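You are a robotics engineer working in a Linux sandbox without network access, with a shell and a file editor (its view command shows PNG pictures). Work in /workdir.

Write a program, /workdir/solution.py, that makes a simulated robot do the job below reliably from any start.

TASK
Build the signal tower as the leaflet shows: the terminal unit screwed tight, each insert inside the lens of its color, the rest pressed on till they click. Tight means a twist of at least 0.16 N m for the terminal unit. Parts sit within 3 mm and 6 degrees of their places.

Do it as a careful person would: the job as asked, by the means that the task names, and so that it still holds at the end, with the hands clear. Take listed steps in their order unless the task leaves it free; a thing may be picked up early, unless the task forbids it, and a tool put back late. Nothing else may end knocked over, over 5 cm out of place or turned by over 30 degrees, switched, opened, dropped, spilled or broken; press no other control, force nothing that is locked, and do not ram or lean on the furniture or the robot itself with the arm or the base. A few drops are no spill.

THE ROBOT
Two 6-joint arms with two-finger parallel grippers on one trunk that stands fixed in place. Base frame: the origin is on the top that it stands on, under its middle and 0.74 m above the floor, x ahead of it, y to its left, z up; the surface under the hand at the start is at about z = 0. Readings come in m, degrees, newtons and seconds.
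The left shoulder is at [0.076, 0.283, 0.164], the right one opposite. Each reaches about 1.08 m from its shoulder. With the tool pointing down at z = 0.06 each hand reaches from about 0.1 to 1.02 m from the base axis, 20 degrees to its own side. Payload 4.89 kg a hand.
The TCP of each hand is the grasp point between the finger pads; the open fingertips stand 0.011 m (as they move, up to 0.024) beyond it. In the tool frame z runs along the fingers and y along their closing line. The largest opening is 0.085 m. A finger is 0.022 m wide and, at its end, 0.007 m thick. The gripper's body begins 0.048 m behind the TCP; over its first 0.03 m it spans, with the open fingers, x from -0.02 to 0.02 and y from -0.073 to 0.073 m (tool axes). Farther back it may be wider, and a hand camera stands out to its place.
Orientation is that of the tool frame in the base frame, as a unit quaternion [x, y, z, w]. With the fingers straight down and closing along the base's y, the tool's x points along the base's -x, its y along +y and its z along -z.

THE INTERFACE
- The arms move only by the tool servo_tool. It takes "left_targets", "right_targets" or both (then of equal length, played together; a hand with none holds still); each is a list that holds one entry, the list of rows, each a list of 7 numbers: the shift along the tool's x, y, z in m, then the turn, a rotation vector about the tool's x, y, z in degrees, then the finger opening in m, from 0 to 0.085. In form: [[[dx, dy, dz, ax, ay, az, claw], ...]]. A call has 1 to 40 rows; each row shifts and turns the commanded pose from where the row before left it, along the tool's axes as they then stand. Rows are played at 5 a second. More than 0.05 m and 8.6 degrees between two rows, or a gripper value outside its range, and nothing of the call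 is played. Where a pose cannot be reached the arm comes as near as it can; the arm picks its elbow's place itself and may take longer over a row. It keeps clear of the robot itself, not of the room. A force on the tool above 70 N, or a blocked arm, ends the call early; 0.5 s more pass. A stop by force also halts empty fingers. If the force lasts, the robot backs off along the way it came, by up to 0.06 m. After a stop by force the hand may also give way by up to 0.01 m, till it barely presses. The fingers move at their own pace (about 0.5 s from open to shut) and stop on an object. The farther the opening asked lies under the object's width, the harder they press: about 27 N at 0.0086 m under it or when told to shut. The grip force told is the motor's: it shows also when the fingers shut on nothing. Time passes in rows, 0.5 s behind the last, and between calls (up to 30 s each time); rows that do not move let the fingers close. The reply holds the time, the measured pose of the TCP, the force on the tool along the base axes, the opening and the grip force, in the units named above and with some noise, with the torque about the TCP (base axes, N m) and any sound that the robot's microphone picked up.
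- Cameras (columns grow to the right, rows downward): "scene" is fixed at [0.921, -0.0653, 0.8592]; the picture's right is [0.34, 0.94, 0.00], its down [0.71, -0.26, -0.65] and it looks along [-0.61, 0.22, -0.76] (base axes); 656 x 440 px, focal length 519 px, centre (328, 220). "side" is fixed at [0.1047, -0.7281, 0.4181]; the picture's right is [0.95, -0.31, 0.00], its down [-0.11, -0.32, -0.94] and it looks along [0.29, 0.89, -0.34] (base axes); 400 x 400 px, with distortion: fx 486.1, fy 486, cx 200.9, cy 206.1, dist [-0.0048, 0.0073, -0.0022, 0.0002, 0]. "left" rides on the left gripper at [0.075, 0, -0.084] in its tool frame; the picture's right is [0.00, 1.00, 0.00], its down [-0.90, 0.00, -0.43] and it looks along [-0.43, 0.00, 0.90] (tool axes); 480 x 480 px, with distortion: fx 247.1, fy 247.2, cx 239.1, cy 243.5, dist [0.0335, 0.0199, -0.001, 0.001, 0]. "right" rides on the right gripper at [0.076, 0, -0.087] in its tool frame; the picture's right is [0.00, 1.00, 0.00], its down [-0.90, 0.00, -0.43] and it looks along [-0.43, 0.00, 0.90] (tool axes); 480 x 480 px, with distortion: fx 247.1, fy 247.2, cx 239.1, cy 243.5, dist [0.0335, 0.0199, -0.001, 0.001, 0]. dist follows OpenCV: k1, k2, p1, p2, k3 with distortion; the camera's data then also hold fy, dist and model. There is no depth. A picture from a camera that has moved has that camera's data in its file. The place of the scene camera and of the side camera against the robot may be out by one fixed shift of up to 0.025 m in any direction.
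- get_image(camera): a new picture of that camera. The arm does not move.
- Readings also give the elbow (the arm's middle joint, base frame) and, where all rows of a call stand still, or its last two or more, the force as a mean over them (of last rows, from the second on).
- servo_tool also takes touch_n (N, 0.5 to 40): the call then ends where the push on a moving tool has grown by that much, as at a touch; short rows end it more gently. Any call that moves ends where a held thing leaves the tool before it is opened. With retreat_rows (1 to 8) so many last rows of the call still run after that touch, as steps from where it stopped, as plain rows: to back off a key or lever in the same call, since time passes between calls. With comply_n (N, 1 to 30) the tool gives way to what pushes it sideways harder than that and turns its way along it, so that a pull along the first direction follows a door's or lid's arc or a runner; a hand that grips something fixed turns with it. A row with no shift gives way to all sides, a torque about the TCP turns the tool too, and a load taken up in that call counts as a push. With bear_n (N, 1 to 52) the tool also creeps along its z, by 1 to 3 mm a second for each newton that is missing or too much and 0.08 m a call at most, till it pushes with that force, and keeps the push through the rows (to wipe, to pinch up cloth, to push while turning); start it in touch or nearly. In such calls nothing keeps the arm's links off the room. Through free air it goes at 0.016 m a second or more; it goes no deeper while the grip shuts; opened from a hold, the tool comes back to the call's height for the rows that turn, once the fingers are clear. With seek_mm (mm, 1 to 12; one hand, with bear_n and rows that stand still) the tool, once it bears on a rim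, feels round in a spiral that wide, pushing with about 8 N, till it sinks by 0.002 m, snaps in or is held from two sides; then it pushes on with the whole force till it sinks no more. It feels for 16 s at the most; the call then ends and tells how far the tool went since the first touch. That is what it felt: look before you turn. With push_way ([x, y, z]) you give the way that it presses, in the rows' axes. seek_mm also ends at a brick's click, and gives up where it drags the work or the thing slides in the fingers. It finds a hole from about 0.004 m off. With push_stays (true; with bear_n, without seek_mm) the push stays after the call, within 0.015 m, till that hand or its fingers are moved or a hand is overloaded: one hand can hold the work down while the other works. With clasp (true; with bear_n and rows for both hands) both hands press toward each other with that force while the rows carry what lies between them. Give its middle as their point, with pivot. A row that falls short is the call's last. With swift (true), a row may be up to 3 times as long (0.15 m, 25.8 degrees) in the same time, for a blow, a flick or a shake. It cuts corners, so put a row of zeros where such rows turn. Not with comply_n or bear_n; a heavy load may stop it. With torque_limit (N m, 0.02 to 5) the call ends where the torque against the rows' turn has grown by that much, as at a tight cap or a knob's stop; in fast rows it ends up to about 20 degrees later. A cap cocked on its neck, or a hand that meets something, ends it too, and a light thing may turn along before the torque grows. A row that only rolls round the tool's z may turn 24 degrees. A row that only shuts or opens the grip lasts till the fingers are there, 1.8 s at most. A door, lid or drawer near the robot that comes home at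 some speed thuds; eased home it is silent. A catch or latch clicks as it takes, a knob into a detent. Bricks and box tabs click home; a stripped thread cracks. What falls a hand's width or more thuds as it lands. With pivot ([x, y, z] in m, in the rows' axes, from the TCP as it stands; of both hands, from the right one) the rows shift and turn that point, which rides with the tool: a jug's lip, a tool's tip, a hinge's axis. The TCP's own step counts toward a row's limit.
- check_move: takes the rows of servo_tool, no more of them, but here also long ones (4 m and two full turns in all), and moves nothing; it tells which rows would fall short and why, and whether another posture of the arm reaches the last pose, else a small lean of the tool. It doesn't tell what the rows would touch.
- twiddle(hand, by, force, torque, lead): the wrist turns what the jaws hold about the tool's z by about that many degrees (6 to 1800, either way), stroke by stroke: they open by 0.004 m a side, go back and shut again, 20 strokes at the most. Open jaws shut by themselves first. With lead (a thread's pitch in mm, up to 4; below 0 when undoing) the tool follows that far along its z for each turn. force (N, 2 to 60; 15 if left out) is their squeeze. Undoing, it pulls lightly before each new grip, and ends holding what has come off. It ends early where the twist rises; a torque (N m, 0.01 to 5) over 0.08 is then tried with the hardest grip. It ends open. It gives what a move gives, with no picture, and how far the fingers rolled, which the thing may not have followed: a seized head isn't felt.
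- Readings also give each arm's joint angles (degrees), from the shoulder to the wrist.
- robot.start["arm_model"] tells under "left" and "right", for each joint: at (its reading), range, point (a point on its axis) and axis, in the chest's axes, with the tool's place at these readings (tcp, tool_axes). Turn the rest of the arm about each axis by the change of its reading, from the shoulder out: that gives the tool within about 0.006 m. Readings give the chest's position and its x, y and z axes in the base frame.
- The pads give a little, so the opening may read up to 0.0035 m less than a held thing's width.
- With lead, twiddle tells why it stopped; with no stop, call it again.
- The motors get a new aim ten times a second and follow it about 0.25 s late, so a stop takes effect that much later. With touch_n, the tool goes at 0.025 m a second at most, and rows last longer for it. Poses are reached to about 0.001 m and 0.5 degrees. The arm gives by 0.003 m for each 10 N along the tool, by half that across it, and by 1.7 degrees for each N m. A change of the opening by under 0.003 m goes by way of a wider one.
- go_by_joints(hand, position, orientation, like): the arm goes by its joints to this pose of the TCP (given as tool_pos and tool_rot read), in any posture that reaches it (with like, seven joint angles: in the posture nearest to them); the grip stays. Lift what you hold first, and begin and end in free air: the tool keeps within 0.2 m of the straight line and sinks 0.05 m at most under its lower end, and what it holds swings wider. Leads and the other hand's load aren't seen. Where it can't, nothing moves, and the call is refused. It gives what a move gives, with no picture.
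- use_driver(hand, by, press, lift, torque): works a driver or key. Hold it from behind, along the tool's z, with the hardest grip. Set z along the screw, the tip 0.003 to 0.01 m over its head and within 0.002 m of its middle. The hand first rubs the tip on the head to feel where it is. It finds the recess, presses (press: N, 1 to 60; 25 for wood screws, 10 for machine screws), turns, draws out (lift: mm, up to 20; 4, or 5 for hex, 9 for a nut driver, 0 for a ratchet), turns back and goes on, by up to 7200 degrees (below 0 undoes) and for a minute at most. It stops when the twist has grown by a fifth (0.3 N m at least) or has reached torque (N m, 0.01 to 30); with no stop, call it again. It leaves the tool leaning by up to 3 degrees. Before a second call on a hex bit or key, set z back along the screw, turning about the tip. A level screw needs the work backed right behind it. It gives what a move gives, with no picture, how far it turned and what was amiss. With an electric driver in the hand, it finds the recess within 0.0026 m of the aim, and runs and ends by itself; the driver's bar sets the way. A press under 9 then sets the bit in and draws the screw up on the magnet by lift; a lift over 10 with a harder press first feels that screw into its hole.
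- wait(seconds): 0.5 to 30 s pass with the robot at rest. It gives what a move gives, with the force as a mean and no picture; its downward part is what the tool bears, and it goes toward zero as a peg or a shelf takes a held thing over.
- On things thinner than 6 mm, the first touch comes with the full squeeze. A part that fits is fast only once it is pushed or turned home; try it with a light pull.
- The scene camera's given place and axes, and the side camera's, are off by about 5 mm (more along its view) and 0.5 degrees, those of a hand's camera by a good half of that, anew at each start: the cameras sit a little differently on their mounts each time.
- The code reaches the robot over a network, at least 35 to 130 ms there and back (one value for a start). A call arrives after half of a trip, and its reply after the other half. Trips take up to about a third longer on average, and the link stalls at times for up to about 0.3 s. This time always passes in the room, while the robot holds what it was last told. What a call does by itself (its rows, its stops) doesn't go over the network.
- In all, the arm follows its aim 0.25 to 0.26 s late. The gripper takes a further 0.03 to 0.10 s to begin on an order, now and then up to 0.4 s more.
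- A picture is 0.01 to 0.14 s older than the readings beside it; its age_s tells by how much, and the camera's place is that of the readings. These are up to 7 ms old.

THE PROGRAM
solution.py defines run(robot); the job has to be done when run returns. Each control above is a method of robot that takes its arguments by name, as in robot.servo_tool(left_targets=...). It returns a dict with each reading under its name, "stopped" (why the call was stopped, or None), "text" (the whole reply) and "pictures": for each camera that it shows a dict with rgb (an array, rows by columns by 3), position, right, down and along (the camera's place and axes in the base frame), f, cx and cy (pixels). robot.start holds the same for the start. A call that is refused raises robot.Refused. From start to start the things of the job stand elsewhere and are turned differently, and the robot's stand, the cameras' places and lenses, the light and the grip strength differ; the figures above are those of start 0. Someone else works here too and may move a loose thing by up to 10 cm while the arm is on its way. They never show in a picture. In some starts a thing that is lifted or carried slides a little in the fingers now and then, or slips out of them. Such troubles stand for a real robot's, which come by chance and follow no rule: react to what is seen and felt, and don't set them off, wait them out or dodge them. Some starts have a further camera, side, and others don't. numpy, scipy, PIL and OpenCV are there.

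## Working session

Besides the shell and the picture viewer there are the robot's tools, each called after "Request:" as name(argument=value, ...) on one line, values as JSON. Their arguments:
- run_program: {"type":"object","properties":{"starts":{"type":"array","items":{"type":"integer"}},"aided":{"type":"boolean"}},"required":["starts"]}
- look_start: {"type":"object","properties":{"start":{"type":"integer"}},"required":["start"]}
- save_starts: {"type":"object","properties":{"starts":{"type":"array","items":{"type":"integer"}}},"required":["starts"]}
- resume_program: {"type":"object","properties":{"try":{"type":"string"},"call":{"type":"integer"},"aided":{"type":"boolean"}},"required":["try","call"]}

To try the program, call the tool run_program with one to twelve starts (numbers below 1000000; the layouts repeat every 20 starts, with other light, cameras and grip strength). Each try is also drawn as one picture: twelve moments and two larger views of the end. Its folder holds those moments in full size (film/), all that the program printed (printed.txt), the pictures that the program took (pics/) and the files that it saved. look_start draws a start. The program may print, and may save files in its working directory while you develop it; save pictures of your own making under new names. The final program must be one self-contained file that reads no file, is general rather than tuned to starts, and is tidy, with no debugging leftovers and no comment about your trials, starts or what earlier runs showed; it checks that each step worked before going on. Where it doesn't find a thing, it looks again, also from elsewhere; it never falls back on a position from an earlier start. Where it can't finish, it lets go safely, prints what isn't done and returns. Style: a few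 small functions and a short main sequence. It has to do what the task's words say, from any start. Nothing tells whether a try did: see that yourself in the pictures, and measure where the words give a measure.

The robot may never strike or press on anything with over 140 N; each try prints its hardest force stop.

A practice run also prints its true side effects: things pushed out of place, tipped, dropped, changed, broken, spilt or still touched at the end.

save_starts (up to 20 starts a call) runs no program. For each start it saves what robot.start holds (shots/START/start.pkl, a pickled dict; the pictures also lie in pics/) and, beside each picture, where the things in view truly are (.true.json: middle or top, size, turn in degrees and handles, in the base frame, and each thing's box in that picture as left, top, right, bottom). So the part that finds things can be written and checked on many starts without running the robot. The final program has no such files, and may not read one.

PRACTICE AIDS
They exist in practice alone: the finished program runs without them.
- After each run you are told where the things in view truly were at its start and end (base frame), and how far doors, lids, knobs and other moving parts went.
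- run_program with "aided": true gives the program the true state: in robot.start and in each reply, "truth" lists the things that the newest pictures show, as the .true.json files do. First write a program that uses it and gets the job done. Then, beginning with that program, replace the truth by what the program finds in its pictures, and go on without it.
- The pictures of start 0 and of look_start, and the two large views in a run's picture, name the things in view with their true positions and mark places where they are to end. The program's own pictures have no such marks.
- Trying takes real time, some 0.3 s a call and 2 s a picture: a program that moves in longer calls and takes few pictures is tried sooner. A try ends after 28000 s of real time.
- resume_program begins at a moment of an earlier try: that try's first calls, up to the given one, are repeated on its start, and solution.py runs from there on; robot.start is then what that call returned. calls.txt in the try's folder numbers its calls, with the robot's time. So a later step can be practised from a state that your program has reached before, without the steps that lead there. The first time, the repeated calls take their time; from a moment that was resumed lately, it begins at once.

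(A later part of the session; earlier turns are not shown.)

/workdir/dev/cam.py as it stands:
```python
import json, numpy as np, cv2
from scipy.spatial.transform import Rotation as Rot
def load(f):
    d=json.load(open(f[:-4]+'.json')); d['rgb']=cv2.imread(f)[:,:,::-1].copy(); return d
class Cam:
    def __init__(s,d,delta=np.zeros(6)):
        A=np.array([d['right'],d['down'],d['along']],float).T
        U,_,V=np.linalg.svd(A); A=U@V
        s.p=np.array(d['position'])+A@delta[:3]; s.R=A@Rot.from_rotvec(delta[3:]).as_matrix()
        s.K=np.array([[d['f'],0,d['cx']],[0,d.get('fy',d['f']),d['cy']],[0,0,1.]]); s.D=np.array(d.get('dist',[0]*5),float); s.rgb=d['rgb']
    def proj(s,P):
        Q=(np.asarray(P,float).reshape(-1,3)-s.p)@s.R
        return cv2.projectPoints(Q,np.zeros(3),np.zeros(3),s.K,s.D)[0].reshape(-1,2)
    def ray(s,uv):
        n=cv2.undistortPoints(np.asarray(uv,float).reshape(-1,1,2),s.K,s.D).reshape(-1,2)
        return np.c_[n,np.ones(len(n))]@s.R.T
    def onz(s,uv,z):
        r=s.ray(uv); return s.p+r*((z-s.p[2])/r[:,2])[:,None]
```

```bash
cd /workdir && cat tmp/layouts.txt && cat dev/mont.py && cat dev/ba.py
```

```text
0 [0.4963, 0.3368, 0.2838] [0.5532, -0.093, 0.2989] [0.0, 0.0, 0.164] {'scene': ((440, 656), [0.92, -0.07, 0.86], 519.1), 'right': ((480, 480), [0.48, -0.09, 0.39], 247.1), 'left': ((480, 480), [0.42, 0.34, 0.37], 247.1), 'side': ((400, 400), [0.1, -0.73, 0.42], 486.1)}
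     buzzer (0.265, 0.322, 0.019) [0.054, 0.054, 0.037] -108.0 0
     lamp stand (0.38, 0.44, 0.006) [0.16, 0.045, 0.012] -90.0 0
     leaflet (0.569, 0.498, 0.133) [0.42, 0.193, 0.265] -78.0 0
     led insert (0.345, 0.268, 0.016) [0.019, 0.019, 0.031] -13.0 0
     led insert (0.392, 0.283, 0.016) [0.019, 0.019, 0.031] -23.0 0
     led insert (0.435, 0.139, 0.016) [0.019, 0.019, 0.031] 86.0 0
     lens module (0.338, -0.165, 0.026) [0.054, 0.054, 0.051] 75.0 0
     lens module (0.412, 0.212, 0.026) [0.054, 0.054, 0.051] 38.0 0
     lens module (0.434, -0.265, 0.026) [0.054, 0.054, 0.051] -169.0 0
     terminal unit (0.137, 0.122, 0.022) [0.054, 0.054, 0.043] -35.0 0
     top cap (0.323, 0.027, 0.01) [0.054, 0.054, 0.02] -7.0 0
1 [0.4746, 0.0087, 0.2671] [0.4636, -0.5081, 0.359] [0.0, -0.0, 0.164] {'scene': ((440, 656), [0.84, -0.48, 0.8], 507.9), 'right': ((480, 480), [0.39, -0.51, 0.45], 247.1), 'left': ((480, 480), [0.4, 0.01, 0.35], 247.1), 'side': ((400, 400), [-1.39, -1.57, 0.84], 540.0)}
     buzzer (0.138, 0.154, 0.019) [0.054, 0.054, 0.037] -29.0 0
     lamp stand (0.33, 0.29, 0.006) [0.16, 0.045, 0.012] -90.0 0
     leaflet (0.478, 0.32, 0.133) [0.42, 0.193, 0.265] -90.0 0
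     led insert (0.019, 0.251, 0.016) [0.019, 0.019, 0.031] 77.0 0
     led insert (0.262, -0.115, 0.016) [0.019, 0.019, 0.031] -2.0 0
     lens module (0.174, -0.097, 0.026) [0.054, 0.054, 0.051] -168.0 0
     lens module (0.216, -0.406, 0.026) [0.054, 0.054, 0.051] 8.0 0
     lens module (0.307, -0.17, 0.026) [0.054, 0.054, 0.051] -4.0 0
     terminal unit (0.307, 0.091, 0.022) [0.054, 0.054, 0.043] 112.0 0
     top cap (0.496, -0.172, 0.01) [0.054, 0.054, 0.02] -175.0 0
2 [0.5579, 0.0609, 0.3526] [0.507, -0.5123, 0.2851] [-0.0, 0.0, 0.1639] {'scene': ((440, 656), [0.09, 0.69, 0.72], 558.2), 'right': ((480, 480), [0.43, -0.51, 0.37], 247.1), 'left': ((480, 480), [0.48, 0.06, 0.44], 247.1), 'side': ((400, 400), [0.81, 1.05, 0.47], 540.0)}
     buzzer (0.067, 0.225, 0.019) [0.054, 0.054, 0.037] 80.0 0
     leaflet (0.582, 0.124, 0.133) [0.42, 0.193, 0.265] -96.0 0
     led insert (0.229, 0.345, 0.016) [0.019, 0.019, 0.031] -141.0 0
     led insert (0.248, 0.048, 0.016) [0.019, 0.019, 0.031] -134.0 0
     led insert (0.412, 0.259, 0.016) [0.019, 0.019, 0.031] 92.0 0
     lens module (0.158, -0.124, 0.026) [0.054, 0.054, 0.051] -55.0 0
     lens module (0.163, -0.229, 0.026) [0.054, 0.054, 0.051] 68.0 0
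     lens module (0.399, -0.314, 0.026) [0.054, 0.054, 0.051] -89.0 0
     terminal unit (0.389, -0.01, 0.022) [0.054, 0.054, 0.043] 57.0 0
     top cap (0.316, -0.269, 0.01) [0.054, 0.054, 0.02] -89.0 0
3 [0.5228, 0.2038, 0.2829] [0.5996, -0.3684, 0.3385] [-0.0001, -0.0001, 0.1639] {'scene': ((440, 656), [1.1, -0.43, 1.09], 604.4), 'right': ((480, 480), [0.52, -0.37, 0.43], 247.1), 'left': ((480, 480), [0.45, 0.2, 0.37], 247.1), 'side': ((400, 400), [-0.04, 0.79, 0.52], 448.4)}
     buzzer (0.181, 0.233, 0.019) [0.054, 0.054, 0.037] 32.0 0
     lamp stand (0.38, 0.24, 0.006) [0.16, 0.045, 0.012] -90.0 0
     leaflet (0.609, 0.286, 0.133) [0.42, 0.193, 0.265] -92.0 0
     led insert (0.226, -0.024, 0.016) [0.019, 0.019, 0.031] 20.0 0
     led insert (0.324, 0.145, 0.016) [0.019, 0.019, 0.031] -176.0 0
     led insert (0.435, -0.024, 0.016) [0.019, 0.019, 0.031] 9.0 0
     lens module (0.364, 0.076, 0.026) [0.054, 0.054, 0.051] 2.0 0
     lens module (0.439, -0.395, 0.026) [0.054, 0.054, 0.051] -172.0 0
     lens module (0.476, -0.188, 0.026) [0.054, 0.054, 0.051] 46.0 0
     terminal unit (0.352, -0.152, 0.022) [0.054, 0.054, 0.043] -8.0 0
     top cap (0.074, -0.194, 0.01) [0.054, 0.054, 0.02] -178.0 0
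4 [0.5579, 0.0566, 0.3574] [0.6436, -0.4154, 0.3262] [-0.0, -0.0001, 0.164] {'scene': ((440, 656), [0.55, 0.7, 0.72], 530.4), 'right': ((480, 480), [0.57, -0.42, 0.41], 247.1), 'left': ((480, 480), [0.48, 0.06, 0.44], 247.1), 'side': ((400, 400), [-0.0, 0.01, 1.07], 403.8)}
     buzzer (0.15, 0.144, 0.019) [0.054, 0.054, 0.037] -89.0 0
     lamp stand (0.38, 0.24, 0.006) [0.16, 0.045, 0.012] -90.0 0
     leaflet (0.584, 0.199, 0.133) [0.42, 0.193, 0.265] -86.0 0
     led insert (0.236, 0.052, 0.016) [0.019, 0.019, 0.031] -176.0 0
     led insert (0.253, 0.226, 0.016) [0.019, 0.019, 0.031] 95.0 0
     led insert (0.431, 0.243, 0.016) [0.019, 0.019, 0.031] 96.0 0
     lens module (0.187, -0.099, 0.026) [0.054, 0.054, 0.051] 38.0 0
     lens module (0.3, -0.3, 0.026) [0.054, 0.054, 0.051] -170.0 0
     lens module (0.366, -0.185, 0.026) [0.054, 0.054, 0.051] 2.0 0
     terminal unit (0.35, 0.072, 0.022) [0.054, 0.054, 0.043] -14.0 0
     top cap (0.466, -0.225, 0.01) [0.054, 0.054, 0.02] 113.0 0
5 [0.555, 0.0822, 0.3581] [0.4998, -0.3753, 0.3306] [-0.0, 0.0001, 0.164] {'scene': ((440, 656), [-0.09, 0.0, 0.81], 284.8), 'right': ((480, 480), [0.42, -0.38, 0.42], 247.1), 'left': ((480, 480), [0.48, 0.08, 0.45], 247.1), 'side': ((400, 400), [0.63, 1.2, 0.45], 540.0)}
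     buzzer (0.111, 0.032, 0.019) [0.054, 0.054, 0.037] 76.0 0
     leaflet (0.539, 0.169, 0.133) [0.42, 0.193, 0.265] -81.0 0
     led insert (0.191, 0.339, 0.016) [0.019, 0.019, 0.031] -136.0 0
     led insert (0.224, 0.419, 0.016) [0.019, 0.019, 0.031] 34.0 0
     led insert (0.229, 0.103, 0.016) [0.019, 0.019, 0.031] 45.0 0
     lens module (0.057, -0.097, 0.026) [0.054, 0.054, 0.051] 153.0 0
     lens module (0.284, -0.146, 0.026) [0.054, 0.054, 0.051] -70.0 0
     lens module (0.356, -0.31, 0.026) [0.054, 0.054, 0.051] -148.0 0
     terminal unit (0.154, 0.215, 0.022) [0.054, 0.054, 0.043] -113.0 0
     top cap (0.136, -0.31, 0.01) [0.054, 0.054, 0.02] -107.0 0
6 [0.6419, 0.3851, 0.3185] [0.5361, -0.1661, 0.2802] [0.0002, -0.0001, 0.164] {'scene': ((440, 656), [0.17, -0.42, 0.95], 499.7), 'right': ((480, 480), [0.46, -0.17, 0.37], 247.1), 'left': ((480, 480), [0.57, 0.38, 0.41], 247.1), 'side': ((400, 400), [0.65, -0.65, 0.53], 438.6)}
     buzzer (0.253, 0.263, 0.019) [0.054, 0.054, 0.037] 109.0 0
     lamp stand (0.33, 0.34, 0.006) [0.16, 0.045, 0.012] -90.0 0
     leaflet (0.571, 0.334, 0.133) [0.42, 0.193, 0.265] -74.0 0
     led insert (0.088, 0.197, 0.016) [0.019, 0.019, 0.031] 100.0 0
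     led insert (0.195, 0.13, 0.016) [0.019, 0.019, 0.031] -62.0 0
     led insert (0.366, 0.07, 0.016) [0.019, 0.019, 0.031] -111.0 0
     lens module (0.168, -0.016, 0.026) [0.054, 0.054, 0.051] 72.0 0
     lens module (0.347, -0.2, 0.026) [0.054, 0.054, 0.051] 43.0 0
     lens module (0.427, -0.033, 0.026) [0.054, 0.054, 0.051] 166.0 0
     terminal unit (0.269, -0.051, 0.022) [0.054, 0.054, 0.043] -93.0 0
     top cap (0.167, -0.111, 0.01) [0.054, 0.054, 0.02] 71.0 0
7 [0.5791, 0.1364, 0.3286] [0.5742, -0.2971, 0.2602] [0.0, -0.0, 0.164] {'scene': ((440, 656), [0.07, 0.81, 0.69], 553.1), 'right': ((480, 480), [0.5, -0.3, 0.35], 247.1), 'left': ((480, 480), [0.5, 0.14, 0.42], 247.1), 'side': ((400, 400), [0.68, -0.77, 0.36], 485.7)}
     buzzer (0.466, 0.133, 0.019) [0.054, 0.054, 0.037] -106.0 0
     lamp stand (0.38, 0.34, 0.006) [0.16, 0.045, 0.012] -90.0 0
     leaflet (0.66, 0.309, 0.133) [0.42, 0.193, 0.265] -93.0 0
     led insert (0.179, 0.335, 0.016) [0.019, 0.019, 0.031] 35.0 0
     led insert (0.264, 0.149, 0.016) [0.019, 0.019, 0.031] 69.0 0
     led insert (0.31, 0.181, 0.016) [0.019, 0.019, 0.031] 137.0 0
     lens module (0.164, -0.026, 0.026) [0.054, 0.054, 0.051] 62.0 0
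     lens module (0.277, -0.311, 0.026) [0.054, 0.054, 0.051] 37.0 0
     lens module (0.358, -0.147, 0.026) [0.054, 0.054, 0.051] -42.0 0
     terminal unit (0.437, 0.007, 0.022) [0.054, 0.054, 0.043] 88.0 0
     top cap (0.461, -0.073, 0.01) [0.054, 0.054, 0.02] -114.0 0
8 [0.4748, 0.0001, 0.2927] [0.5758, -0.445, 0.3366] [-0.0, 0.0001, 0.164] {'scene': ((440, 656), [0.63, 0.82, 0.69], 520.2), 'right': ((480, 480), [0.5, -0.45, 0.42], 247.1), 'left': ((480, 480), [0.4, -0.0, 0.38], 247.1), 'side': ((400, 400), [-0.02, -0.07, 1.22], 353.1)}
     buzzer (0.316, 0.459, 0.019) [0.054, 0.054, 0.037] 132.0 0
     lamp stand (0.33, 0.29, 0.006) [0.16, 0.045, 0.012] -90.0 0
     leaflet (0.552, 0.304, 0.133) [0.42, 0.193, 0.265] -80.0 0
     led insert (0.025, 0.269, 0.016) [0.019, 0.019, 0.031] -28.0 0
     led insert (0.172, 0.145, 0.016) [0.019, 0.019, 0.031] 29.0 0
     led insert (0.328, 0.082, 0.016) [0.019, 0.019, 0.031] -131.0 0
     lens module (0.125, -0.247, 0.026) [0.054, 0.054, 0.051] 65.0 0
     lens module (0.272, -0.138, 0.026) [0.054, 0.054, 0.051] 36.0 0
     lens module (0.449, -0.236, 0.026) [0.054, 0.054, 0.051] -11.0 0
     terminal unit (0.104, -0.101, 0.022) [0.054, 0.054, 0.043] -38.0 0
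     top cap (0.346, -0.43, 0.01) [0.054, 0.054, 0.02] 150.0 0
9 [0.5731, 0.3015, 0.3553] [0.592, -0.1977, 0.2906] [0.0001, 0.0002, 0.164] {'scene': ((440, 656), [0.09, 0.76, 0.8], 604.4), 'right': ((480, 480), [0.52, -0.2, 0.38], 247.1), 'left': ((480, 480), [0.5, 0.3, 0.44], 247.1), 'side': ((400, 400), [-0.19, 1.57, 0.84], 540.0)}
     buzzer (0.511, 0.139, 0.019) [0.054, 0.054, 0.037] 101.0 0
     lamp stand (0.33, 0.39, 0.006) [0.16, 0.045, 0.012] -90.0 0
     leaflet (0.565, 0.412, 0.133) [0.42, 0.193, 0.265] -89.0 0
     led insert (0.307, 0.036, 0.01) [0.019, 0.019, 0.031] 10.0 90
     led insert (0.381, 0.2, 0.016) [0.019, 0.019, 0.031] 155.0 0
     led insert (0.45, 0.083, 0.016) [0.019, 0.019, 0.031] 90.0 0
     lens module (0.299, 0.221, 0.026) [0.054, 0.054, 0.051] 6.0 0
     lens module (0.381, -0.065, 0.026) [0.054, 0.054, 0.051] -77.0 0
     lens module (0.501, -0.095, 0.026) [0.054, 0.054, 0.051] -21.0 0
     terminal unit (0.241, -0.109, 0.022) [0.054, 0.054, 0.043] -51.0 0
     top cap (0.369, -0.24, 0.01) [0.054, 0.054, 0.02] 157.0 0
10 [0.5223, 0.2054, 0.2951] [0.5662, -0.2096, 0.3345] [-0.0001, -0.0001, 0.1639] {'scene': ((440, 656), [0.74, -0.12, 0.86], 533.4), 'right': ((480, 480), [0.49, -0.21, 0.42], 247.1), 'left': ((480, 480), [0.45, 0.21, 0.38], 247.1), 'side': ((400, 400), [0.04, 0.81, 0.35], 486.0)}
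     buzzer (0.109, -0.019, 0.019) [0.054, 0.054, 0.037] -117.0 0
     lamp stand (0.33, 0.29, 0.006) [0.16, 0.045, 0.012] -90.0 0
     leaflet (0.626, 0.151, 0.133) [0.42, 0.193, 0.265] -87.0 0
     led insert (0.291, 0.091, 0.016) [0.019, 0.019, 0.031] 95.0 0
     led insert (0.334, -0.008, 0.016) [0.019, 0.019, 0.031] 79.0 0
     led insert (0.461, 0.142, 0.016) [0.019, 0.019, 0.031] 0.0 0
     lens module (0.266, -0.202, 0.026) [0.054, 0.054, 0.051] -165.0 0
     lens module (0.355, 0.107, 0.026) [0.054, 0.054, 0.051] -80.0 0
     lens module (0.361, -0.208, 0.026) [0.054, 0.054, 0.051] 91.0 0
     terminal unit (0.141, 0.283, 0.022) [0.054, 0.054, 0.043] -176.0 0
     top cap (0.362, -0.094, 0.01) [0.054, 0.054, 0.02] 165.0 0
11 [0.5562, 0.0736, 0.2844] [0.5127, -0.3547, 0.3551] [-0.0, -0.0, 0.1641] {'scene': ((440, 656), [0.16, 0.7, 0.65], 551.1), 'right': ((480, 480), [0.44, -0.35, 0.44], 247.1), 'left': ((480, 480), [0.48, 0.07, 0.37], 247.1), 'side': ((400, 400), [0.79, -1.17, 0.44], 540.0)}
     buzzer (0.235, 0.317, 0.019) [0.054, 0.054, 0.037] -145.0 0
     lamp stand (0.33, 0.29, 0.006) [0.16, 0.045, 0.012] -90.0 0
     leaflet (0.595, 0.191, 0.133) [0.42, 0.193, 0.265] -92.0 0
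     led insert (0.366, 0.045, 0.016) [0.019, 0.019, 0.031] -165.0 0
     led insert (0.382, -0.04, 0.016) [0.019, 0.019, 0.031] -87.0 0
     led insert (0.403, 0.213, 0.016) [0.019, 0.019, 0.031] -25.0 0
     lens module (0.262, -0.304, 0.026) [0.054, 0.054, 0.051] -73.0 0
     lens module (0.264, -0.436, 0.026) [0.054, 0.054, 0.051] 179.0 0
     lens module (0.334, -0.11, 0.026) [0.054, 0.054, 0.051] -150.0 0
     terminal unit (0.307, 0.112, 0.022) [0.054, 0.054, 0.043] 178.0 0
     top cap (0.531, -0.199, 0.01) [0.054, 0.054, 0.02] 114.0 0
12 [0.4994, 0.3823, 0.3373] [0.5572, -0.0673, 0.3253] [0.0, 0.0001, 0.1639] {'scene': ((440, 656), [-0.04, -0.28, 0.94], 604.4), 'right': ((480, 480), [0.48, -0.07, 0.41], 247.1), 'left': ((480, 480), [0.42, 0.38, 0.42], 247.1), 'side': ((400, 400), [0.11, 0.97, 0.54], 348.5)}
     buzzer (0.243, 0.364, 0.019) [0.054, 0.054, 0.037] 1.0 0
     lamp stand (0.38, 0.44, 0.006) [0.16, 0.045, 0.012] -90.0 0
     leaflet (0.632, 0.416, 0.133) [0.42, 0.193, 0.265] -83.0 0
     led insert (0.253, 0.236, 0.016) [0.019, 0.019, 0.031] 71.0 0
     led insert (0.303, 0.176, 0.024) [0.019, 0.019, 0.031] -164.0 0
     led insert (0.345, 0.033, 0.016) [0.019, 0.019, 0.031] 29.0 0
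     lens module (0.193, 0.152, 0.026) [0.054, 0.054, 0.051] -56.0 0
     lens module (0.528, 0.124, 0.026) [0.054, 0.054, 0.051] 105.0 0
     lens module (0.582, 0.002, 0.026) [0.054, 0.054, 0.051] 146.0 0
     terminal unit (0.456, 0.32, 0.022) [0.054, 0.054, 0.043] -36.0 0
     top cap (0.345, -0.235, 0.01) [0.054, 0.054, 0.02] -16.0 0
13 [0.4981, 0.258, 0.3368] [0.5443, -0.1358, 0.3017] [0.0001, -0.0002, 0.164] {'scene': ((440, 656), [-0.52, -0.71, 1.43], 604.4), 'right': ((480, 480), [0.47, -0.14, 0.39], 247.1), 'left': ((480, 480), [0.42, 0.26, 0.42], 247.1), 'side': ((400, 400), [0.43, 0.89, 0.36], 498.1)}
     buzzer (0.099, 0.248, 0.019) [0.054, 0.054, 0.037] -49.0 0
     lamp stand (0.23, 0.29, 0.006) [0.16, 0.045, 0.012] -90.0 0
     leaflet (0.484, 0.281, 0.133) [0.42, 0.193, 0.265] -93.0 0
     led insert (0.274, 0.158, 0.016) [0.019, 0.019, 0.031] 100.0 0
     led insert (0.294, 0.31, 0.016) [0.019, 0.019, 0.031] -124.0 0
     led insert (0.313, 0.178, 0.016) [0.019, 0.019, 0.031] 68.0 0
     lens module (0.027, -0.247, 0.026) [0.054, 0.054, 0.051] 84.0 0
     lens module (0.035, -0.155, 0.026) [0.054, 0.054, 0.051] 135.0 0
     lens module (0.248, 0.045, 0.026) [0.054, 0.054, 0.051] 152.0 0
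     terminal unit (0.142, 0.14, 0.022) [0.054, 0.054, 0.043] -137.0 0
     top cap (0.241, -0.209, 0.01) [0.054, 0.054, 0.02] -127.0 0
14 [0.4751, 0.0039, 0.2654] [0.6047, -0.5055, 0.2833] [-0.0001, -0.0, 0.164] {'scene': ((440, 656), [-0.09, -0.02, 0.82], 253.1), 'right': ((480, 480), [0.53, -0.5, 0.37], 247.1), 'left': ((480, 480), [0.4, 0.0, 0.35], 247.1), 'side': ((400, 400), [0.29, 0.89, 0.39], 450.6)}
     buzzer (0.227, 0.154, 0.019) [0.054, 0.054, 0.037] -79.0 0
     lamp stand (0.38, 0.34, 0.006) [0.16, 0.045, 0.012] -90.0 0
     leaflet (0.645, 0.233, 0.133) [0.42, 0.193, 0.265] -86.0 0
     led insert (0.212, -0.027, 0.016) [0.019, 0.019, 0.031] 50.0 0
     led insert (0.32, 0.212, 0.016) [0.019, 0.019, 0.031] 94.0 0
     led insert (0.482, 0.264, 0.016) [0.019, 0.019, 0.031] -19.0 0
     lens module (0.276, -0.361, 0.026) [0.054, 0.054, 0.051] 49.0 0
     lens module (0.399, -0.32, 0.026) [0.054, 0.054, 0.051] 36.0 0
     lens module (0.406, -0.089, 0.026) [0.054, 0.054, 0.051] 175.0 0
     terminal unit (0.397, 0.154, 0.022) [0.054, 0.054, 0.043] 145.0 0
     top cap (0.241, -0.242, 0.01) [0.054, 0.054, 0.02] -116.0 0
15 [0.5053, 0.244, 0.3455] [0.536, -0.166, 0.3441] [0.0, -0.0001, 0.164] {'scene': ((440, 656), [0.07, 1.02, 0.64], 519.0), 'right': ((480, 480), [0.46, -0.17, 0.43], 247.1), 'left': ((480, 480), [0.43, 0.24, 0.43], 247.1), 'side': ((400, 400), [0.5, -1.05, 0.43], 540.0)}
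     buzzer (0.181, 0.36, 0.019) [0.054, 0.054, 0.037] 117.0 0
     lamp stand (0.38, 0.44, 0.006) [0.16, 0.045, 0.012] -90.0 0
     leaflet (0.568, 0.497, 0.133) [0.42, 0.193, 0.265] -85.0 0
     led insert (0.192, 0.224, 0.016) [0.019, 0.019, 0.031] 52.0 0
     led insert (0.404, 0.548, 0.016) [0.019, 0.019, 0.031] -100.0 0
     led insert (0.434, 0.219, 0.016) [0.019, 0.019, 0.031] 152.0 0
     lens module (0.184, -0.149, 0.026) [0.054, 0.054, 0.051] 80.0 0
     lens module (0.232, -0.006, 0.026) [0.054, 0.054, 0.051] -117.0 0
     lens module (0.481, -0.196, 0.026) [0.054, 0.054, 0.051] 28.0 0
     terminal unit (0.466, 0.093, 0.022) [0.054, 0.054, 0.043] 79.0 0
     top cap (0.516, -0.092, 0.01) [0.054, 0.054, 0.02] -119.0 0
16 [0.381, -0.0759, 0.3604] [0.4129, -0.5968, 0.2924] [-0.0001, -0.0002, 0.1641] {'scene': ((440, 656), [-0.08, -0.02, 0.82], 317.7), 'right': ((480, 480), [0.34, -0.6, 0.38], 247.1), 'left': ((480, 480), [0.3, -0.08, 0.45], 247.1), 'side': ((400, 400), [0.2, 0.8, 0.46], 470.1)}
     buzzer (0.212, 0.195, 0.019) [0.054, 0.054, 0.037] 69.0 0
     lamp stand (0.33, 0.19, 0.006) [0.16, 0.045, 0.012] -90.0 0
     leaflet (0.516, 0.162, 0.133) [0.42, 0.193, 0.265] -89.0 0
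     led insert (0.277, 0.017, 0.016) [0.019, 0.019, 0.031] 143.0 0
     led insert (0.34, 0.323, 0.016) [0.019, 0.019, 0.031] -60.0 0
     led insert (0.35, -0.153, 0.016) [0.019, 0.019, 0.031] -143.0 0
     lens module (0.209, -0.257, 0.026) [0.054, 0.054, 0.051] -176.0 0
     lens module (0.269, -0.532, 0.026) [0.054, 0.054, 0.051] 134.0 0
     lens module (0.4, -0.269, 0.026) [0.054, 0.054, 0.051] 168.0 0
     terminal unit (0.264, 0.327, 0.022) [0.054, 0.054, 0.043] 39.0 0
     top cap (0.224, -0.371, 0.01) [0.054, 0.054, 0.02] -176.0 0
17 [0.649, 0.3508, 0.292] [0.5217, -0.2062, 0.3553] [0.0, 0.0, 0.164] {'scene': ((440, 656), [0.13, 0.84, 0.67], 518.8), 'right': ((480, 480), [0.45, -0.21, 0.44], 247.1), 'left': ((480, 480), [0.57, 0.35, 0.38], 247.1), 'side': ((400, 400), [0.29, -0.74, 0.49], 459.1)}
     buzzer (0.408, 0.041, 0.019) [0.054, 0.054, 0.037] 58.0 0
     lamp stand (0.38, 0.34, 0.006) [0.16, 0.045, 0.012] -90.0 0
     leaflet (0.652, 0.291, 0.133) [0.42, 0.193, 0.265] -94.0 0
     led insert (0.228, 0.255, 0.016) [0.019, 0.019, 0.031] -42.0 0
     led insert (0.317, 0.262, 0.016) [0.019, 0.019, 0.031] 77.0 0
     led insert (0.476, 0.147, 0.016) [0.019, 0.019, 0.031] -68.0 0
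     lens module (0.156, -0.008, 0.026) [0.054, 0.054, 0.051] -93.0 0
     lens module (0.267, -0.166, 0.026) [0.054, 0.054, 0.051] -28.0 0
     lens module (0.441, -0.081, 0.026) [0.054, 0.054, 0.051] 68.0 0
     terminal unit (0.473, 0.292, 0.022) [0.054, 0.054, 0.043] -175.0 0
     top cap (0.509, -0.213, 0.01) [0.054, 0.054, 0.02] -81.0 0
18 [0.5604, -0.0297, 0.3022] [0.5127, -0.4483, 0.285] [0.0001, 0.0, 0.164] {'scene': ((440, 656), [0.21, 0.67, 0.64], 543.3), 'right': ((480, 480), [0.44, -0.45, 0.37], 247.1), 'left': ((480, 480), [0.48, -0.03, 0.39], 247.1), 'side': ((400, 400), [-0.35, 0.42, 0.65], 334.8)}
     buzzer (0.34, -0.018, 0.019) [0.054, 0.054, 0.037] 128.0 0
     lamp stand (0.33, 0.19, 0.006) [0.16, 0.045, 0.012] -90.0 0
     leaflet (0.516, 0.061, 0.133) [0.42, 0.193, 0.265] -90.0 0
     led insert (0.179, 0.211, 0.016) [0.019, 0.019, 0.031] -40.0 0
     led insert (0.274, 0.322, 0.016) [0.019, 0.019, 0.031] -108.0 0
     led insert (0.373, -0.098, 0.016) [0.019, 0.019, 0.031] -160.0 0
     lens module (0.158, -0.248, 0.026) [0.054, 0.054, 0.051] -62.0 0
     lens module (0.264, -0.284, 0.026) [0.054, 0.054, 0.051] -29.0 0
     lens module (0.288, -0.566, 0.026) [0.054, 0.054, 0.051] -84.0 0
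     terminal unit (0.108, -0.007, 0.022) [0.054, 0.054, 0.043] 175.0 0
     top cap (0.408, -0.357, 0.01) [0.054, 0.054, 0.02] -130.0 0
19 [0.5483, 0.118, 0.3109] [0.5091, -0.2355, 0.3142] [-0.0002, 0.0002, 0.164] {'scene': ((440, 656), [-0.23, 1.33, 1.1], 604.4), 'right': ((480, 480), [0.43, -0.24, 0.4], 247.1), 'left': ((480, 480), [0.47, 0.12, 0.4], 247.1), 'side': ((400, 400), [0.64, 0.82, 0.34], 521.1)}
     buzzer (0.174, 0.219, 0.019) [0.054, 0.054, 0.037] 20.0 0
     lamp stand (0.38, 0.34, 0.006) [0.16, 0.045, 0.012] -90.0 0
     leaflet (0.67, 0.189, 0.133) [0.42, 0.193, 0.265] -94.0 0
     led insert (0.256, 0.302, 0.016) [0.019, 0.019, 0.031] 131.0 0
     led insert (0.409, 0.064, 0.016) [0.019, 0.019, 0.031] 73.0 0
     led insert (0.467, 0.252, 0.016) [0.019, 0.019, 0.031] 23.0 0
     lens module (0.15, -0.31, 0.026) [0.054, 0.054, 0.051] 119.0 0
     lens module (0.294, -0.091, 0.026) [0.054, 0.054, 0.051] -40.0 0
     lens module (0.332, 0.169, 0.026) [0.054, 0.054, 0.051] 156.0 0
     terminal unit (0.385, -0.055, 0.022) [0.054, 0.054, 0.043] 161.0 0
     top cap (0.37, -0.223, 0.01) [0.054, 0.054, 0.02] 87.0 0
import sys, cv2, glob, numpy as np, os
# usage: mont.py out cols scale [crop=x0,y0,x1,y1] [flip] [gamma=g] files...
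out, cols, sc = sys.argv[1], int(sys.argv[2]), float(sys.argv[3]); crop=None; flip=False; gamma=1; fs=[]
for a in sys.argv[4:]:
    if a.startswith('crop='): crop=list(map(int,a[5:].split(',')))
    elif a=='flip': flip=True
    elif a.startswith('gamma='): gamma=float(a[6:])
    else: fs.append(a)
ims=[]
for f in fs:
    im=cv2.imread(f)
    if crop: im=im[crop[1]:crop[3],crop[0]:crop[2]]
    if flip: im=im[::-1,::-1]
    im=(255*(im/255.)**gamma).astype(np.uint8)
    im=cv2.resize(im,None,fx=sc,fy=sc,interpolation=cv2.INTER_CUBIC if sc>1 else cv2.INTER_AREA)
    cv2.putText(im,os.path.basename(f)[:-4],(3,14),0,0.45,(0,255,255),1)
    ims.append(im)
H=max(i.shape[0] for i in ims); W=max(i.shape[1] for i in ims)
ims=[cv2.copyMakeBorder(i,0,H-i.shape[0],0,W-i.shape[1],0) for i in ims]
while len(ims)%cols: ims.append(np.zeros_like(ims[0]))
cv2.imwrite(out,np.vstack([np.hstack(ims[k:k+cols]) for k in range(0,len(ims),cols)]))
import sys; sys.path.insert(0,'dev')
from cam import *
import glob
from scipy import ndimage as ni
from scipy.optimize import least_squares
def screws(c, centre=(0.31,0.15)):
    g=c.rgb.astype(float).mean(2); out=[]
    for dx in (-1,1):
        for dy in (-1,1):
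            P=np.array([centre[0]+dx*0.033,centre[1]+dy*0.033,0.01])
            d=(P-c.p)@c.R[:,2]
            if d<0.02: continue
            u=c.proj(P)[0]; h=int(0.012*247/d)+2
            if not(h<u[0]<479-h and h<u[1]<479-h): continue
            x,y=np.round(u).astype(int); w=g[y-h:y+h+1,x-h:x+h+1]
            hi=np.percentile(w,70); lo=np.percentile(w,3)
            l,n=ni.label(w<lo+0.35*(hi-lo))
            for k in range(1,n+1):
                m=ni.binary_fill_holes(l==k); yy,xx=np.nonzero(m)
                if len(yy)>20 and yy.min()>0 and xx.min()>0 and yy.max()<2*h and xx.max()<2*h:
                    ring=ni.binary_dilation(m,iterations=3)&~ni.binary_dilation(m,iterations=2)
                    bg=np.median(w[ring]); wt=np.clip((bg-w)/(bg-lo)*1.6-0.3,0,1)*ni.binary_dilation(m,iterations=2); wt[ni.binary_erosion(m)]=1
                    cy,cx=ni.center_of_mass(wt); out.append((dx,dy,cx+x-h,cy+y-h,np.sqrt(wt.sum()/np.pi)*d/247))
    return out
if __name__=='__main__':
    ds=[load(f) for f in sorted(glob.glob('runs/004_start0/pics/*left.png'))[1:11]]
    obs=[screws(Cam(d)) for d in ds]
    print([len(o) for o in obs], np.round([np.mean([q[4] for q in o]) for o in obs],4))
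    def res(x,idx):
        r=[]
        for i in idx:
            c=Cam(ds[i],x[:6]); o=np.array(obs[i])
            P=np.c_[o[:,:2]*x[10],np.zeros(len(o))]@Rot.from_euler('z',x[9]).as_matrix().T+x[6:9]
            r.append((c.proj(P)-o[:,2:4]).ravel())
        return np.concatenate(r+[x[:3]/0.003*0.1,x[3:6]/0.005*0.1])
    for idx in (range(10),range(8),[0,2,7],[0,2,3,5,7]):
        s=least_squares(res,np.r_[np.zeros(6),0.31,0.15,0.01,0,0.033],args=(idx,),x_scale=0.001,loss='soft_l1',f_scale=0.3)
        print(np.round(s.x[:3]*1000,2),np.round(np.degrees(s.x[3:6]),3),np.round(s.x[6:]*1000,2),np.sqrt(np.mean(s.fun**2)))
        if len(idx)==10: np.save('tmp/delta0.npy',s.x[:6]); print(np.round(s.fun[:-6],2))
```

```bash
cd /workdir && ls runs/012_start0/pics | head -30; python3 dev/mont.py tmp/a.png 4 0.9 $(ls runs/012_start0/pics/*.png | grep -v 000_) ; python3 dev/mont.py tmp/b.png 4 0.9 $(ls runs/012_start5/pics/*.png | grep -v 000_)
```

```text
000_left.json
000_left.png
000_right.json
000_right.png
000_scene.json
000_scene.png
000_side.json
000_side.png
006_left.json
006_left.png
008_left.json
008_left.png
011_left.json
011_left.png
013_left.json
013_left.png
016_left.json
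016_left.png
022_right.json
022_right.png
024_right.json
024_right.png
027_right.json
027_right.png
029_right.json
029_right.png
032_right.json
032_right.png
```

View /workdir/tmp/a.png

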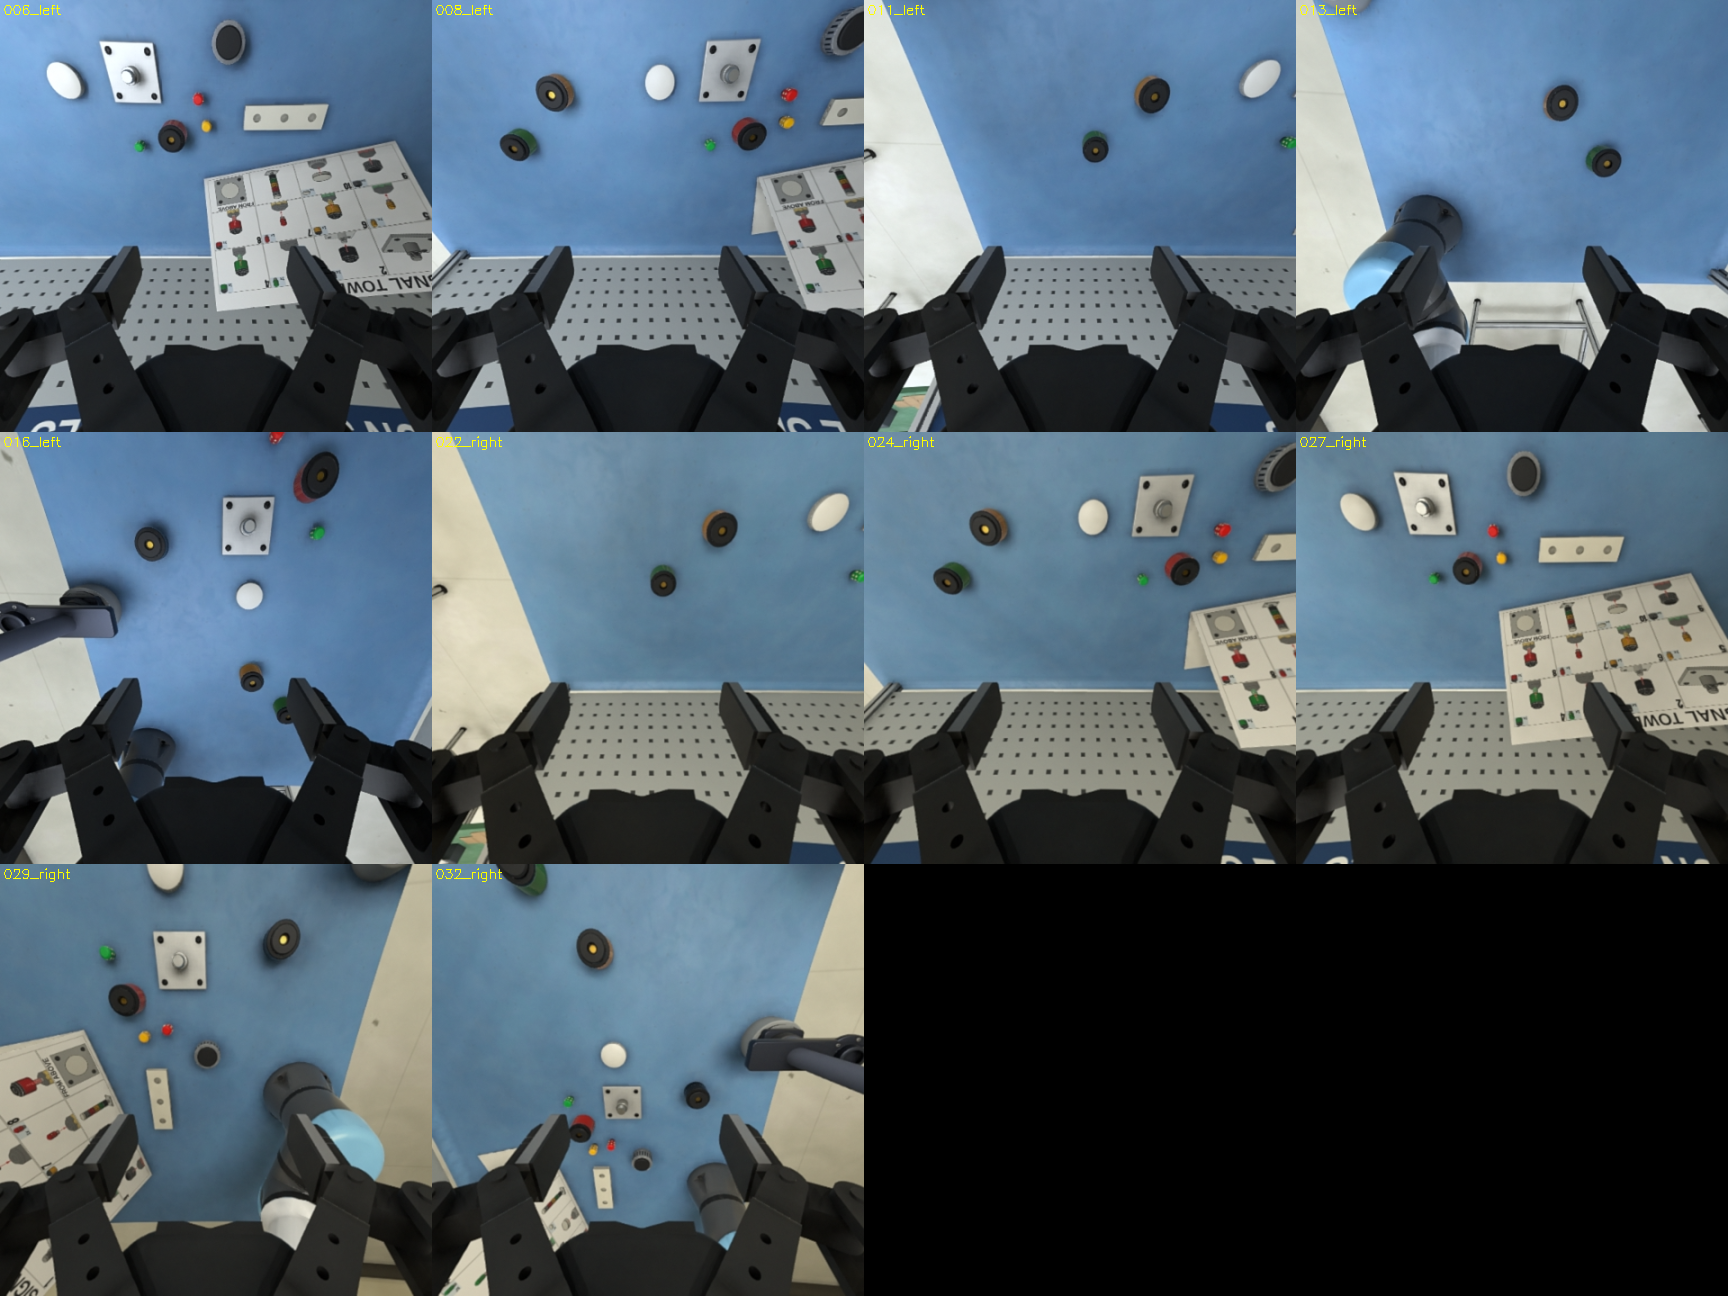

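```bash
cd /workdir && fs=""; for s in 1 2 3 4 5 6 7 8 9; do f=$(ls runs/012_start$s/pics/*left.png | grep -v 000_ | sed -n 5p); g=$(ls runs/012_start$s/pics/*right.png | grep -v 000_ | sed -n 4p); fs="$fs $f $g"; done; python3 dev/mont.py tmp/a.png 4 1.0 crop=0,0,480,300 $fs
```

```text
(no output)
```

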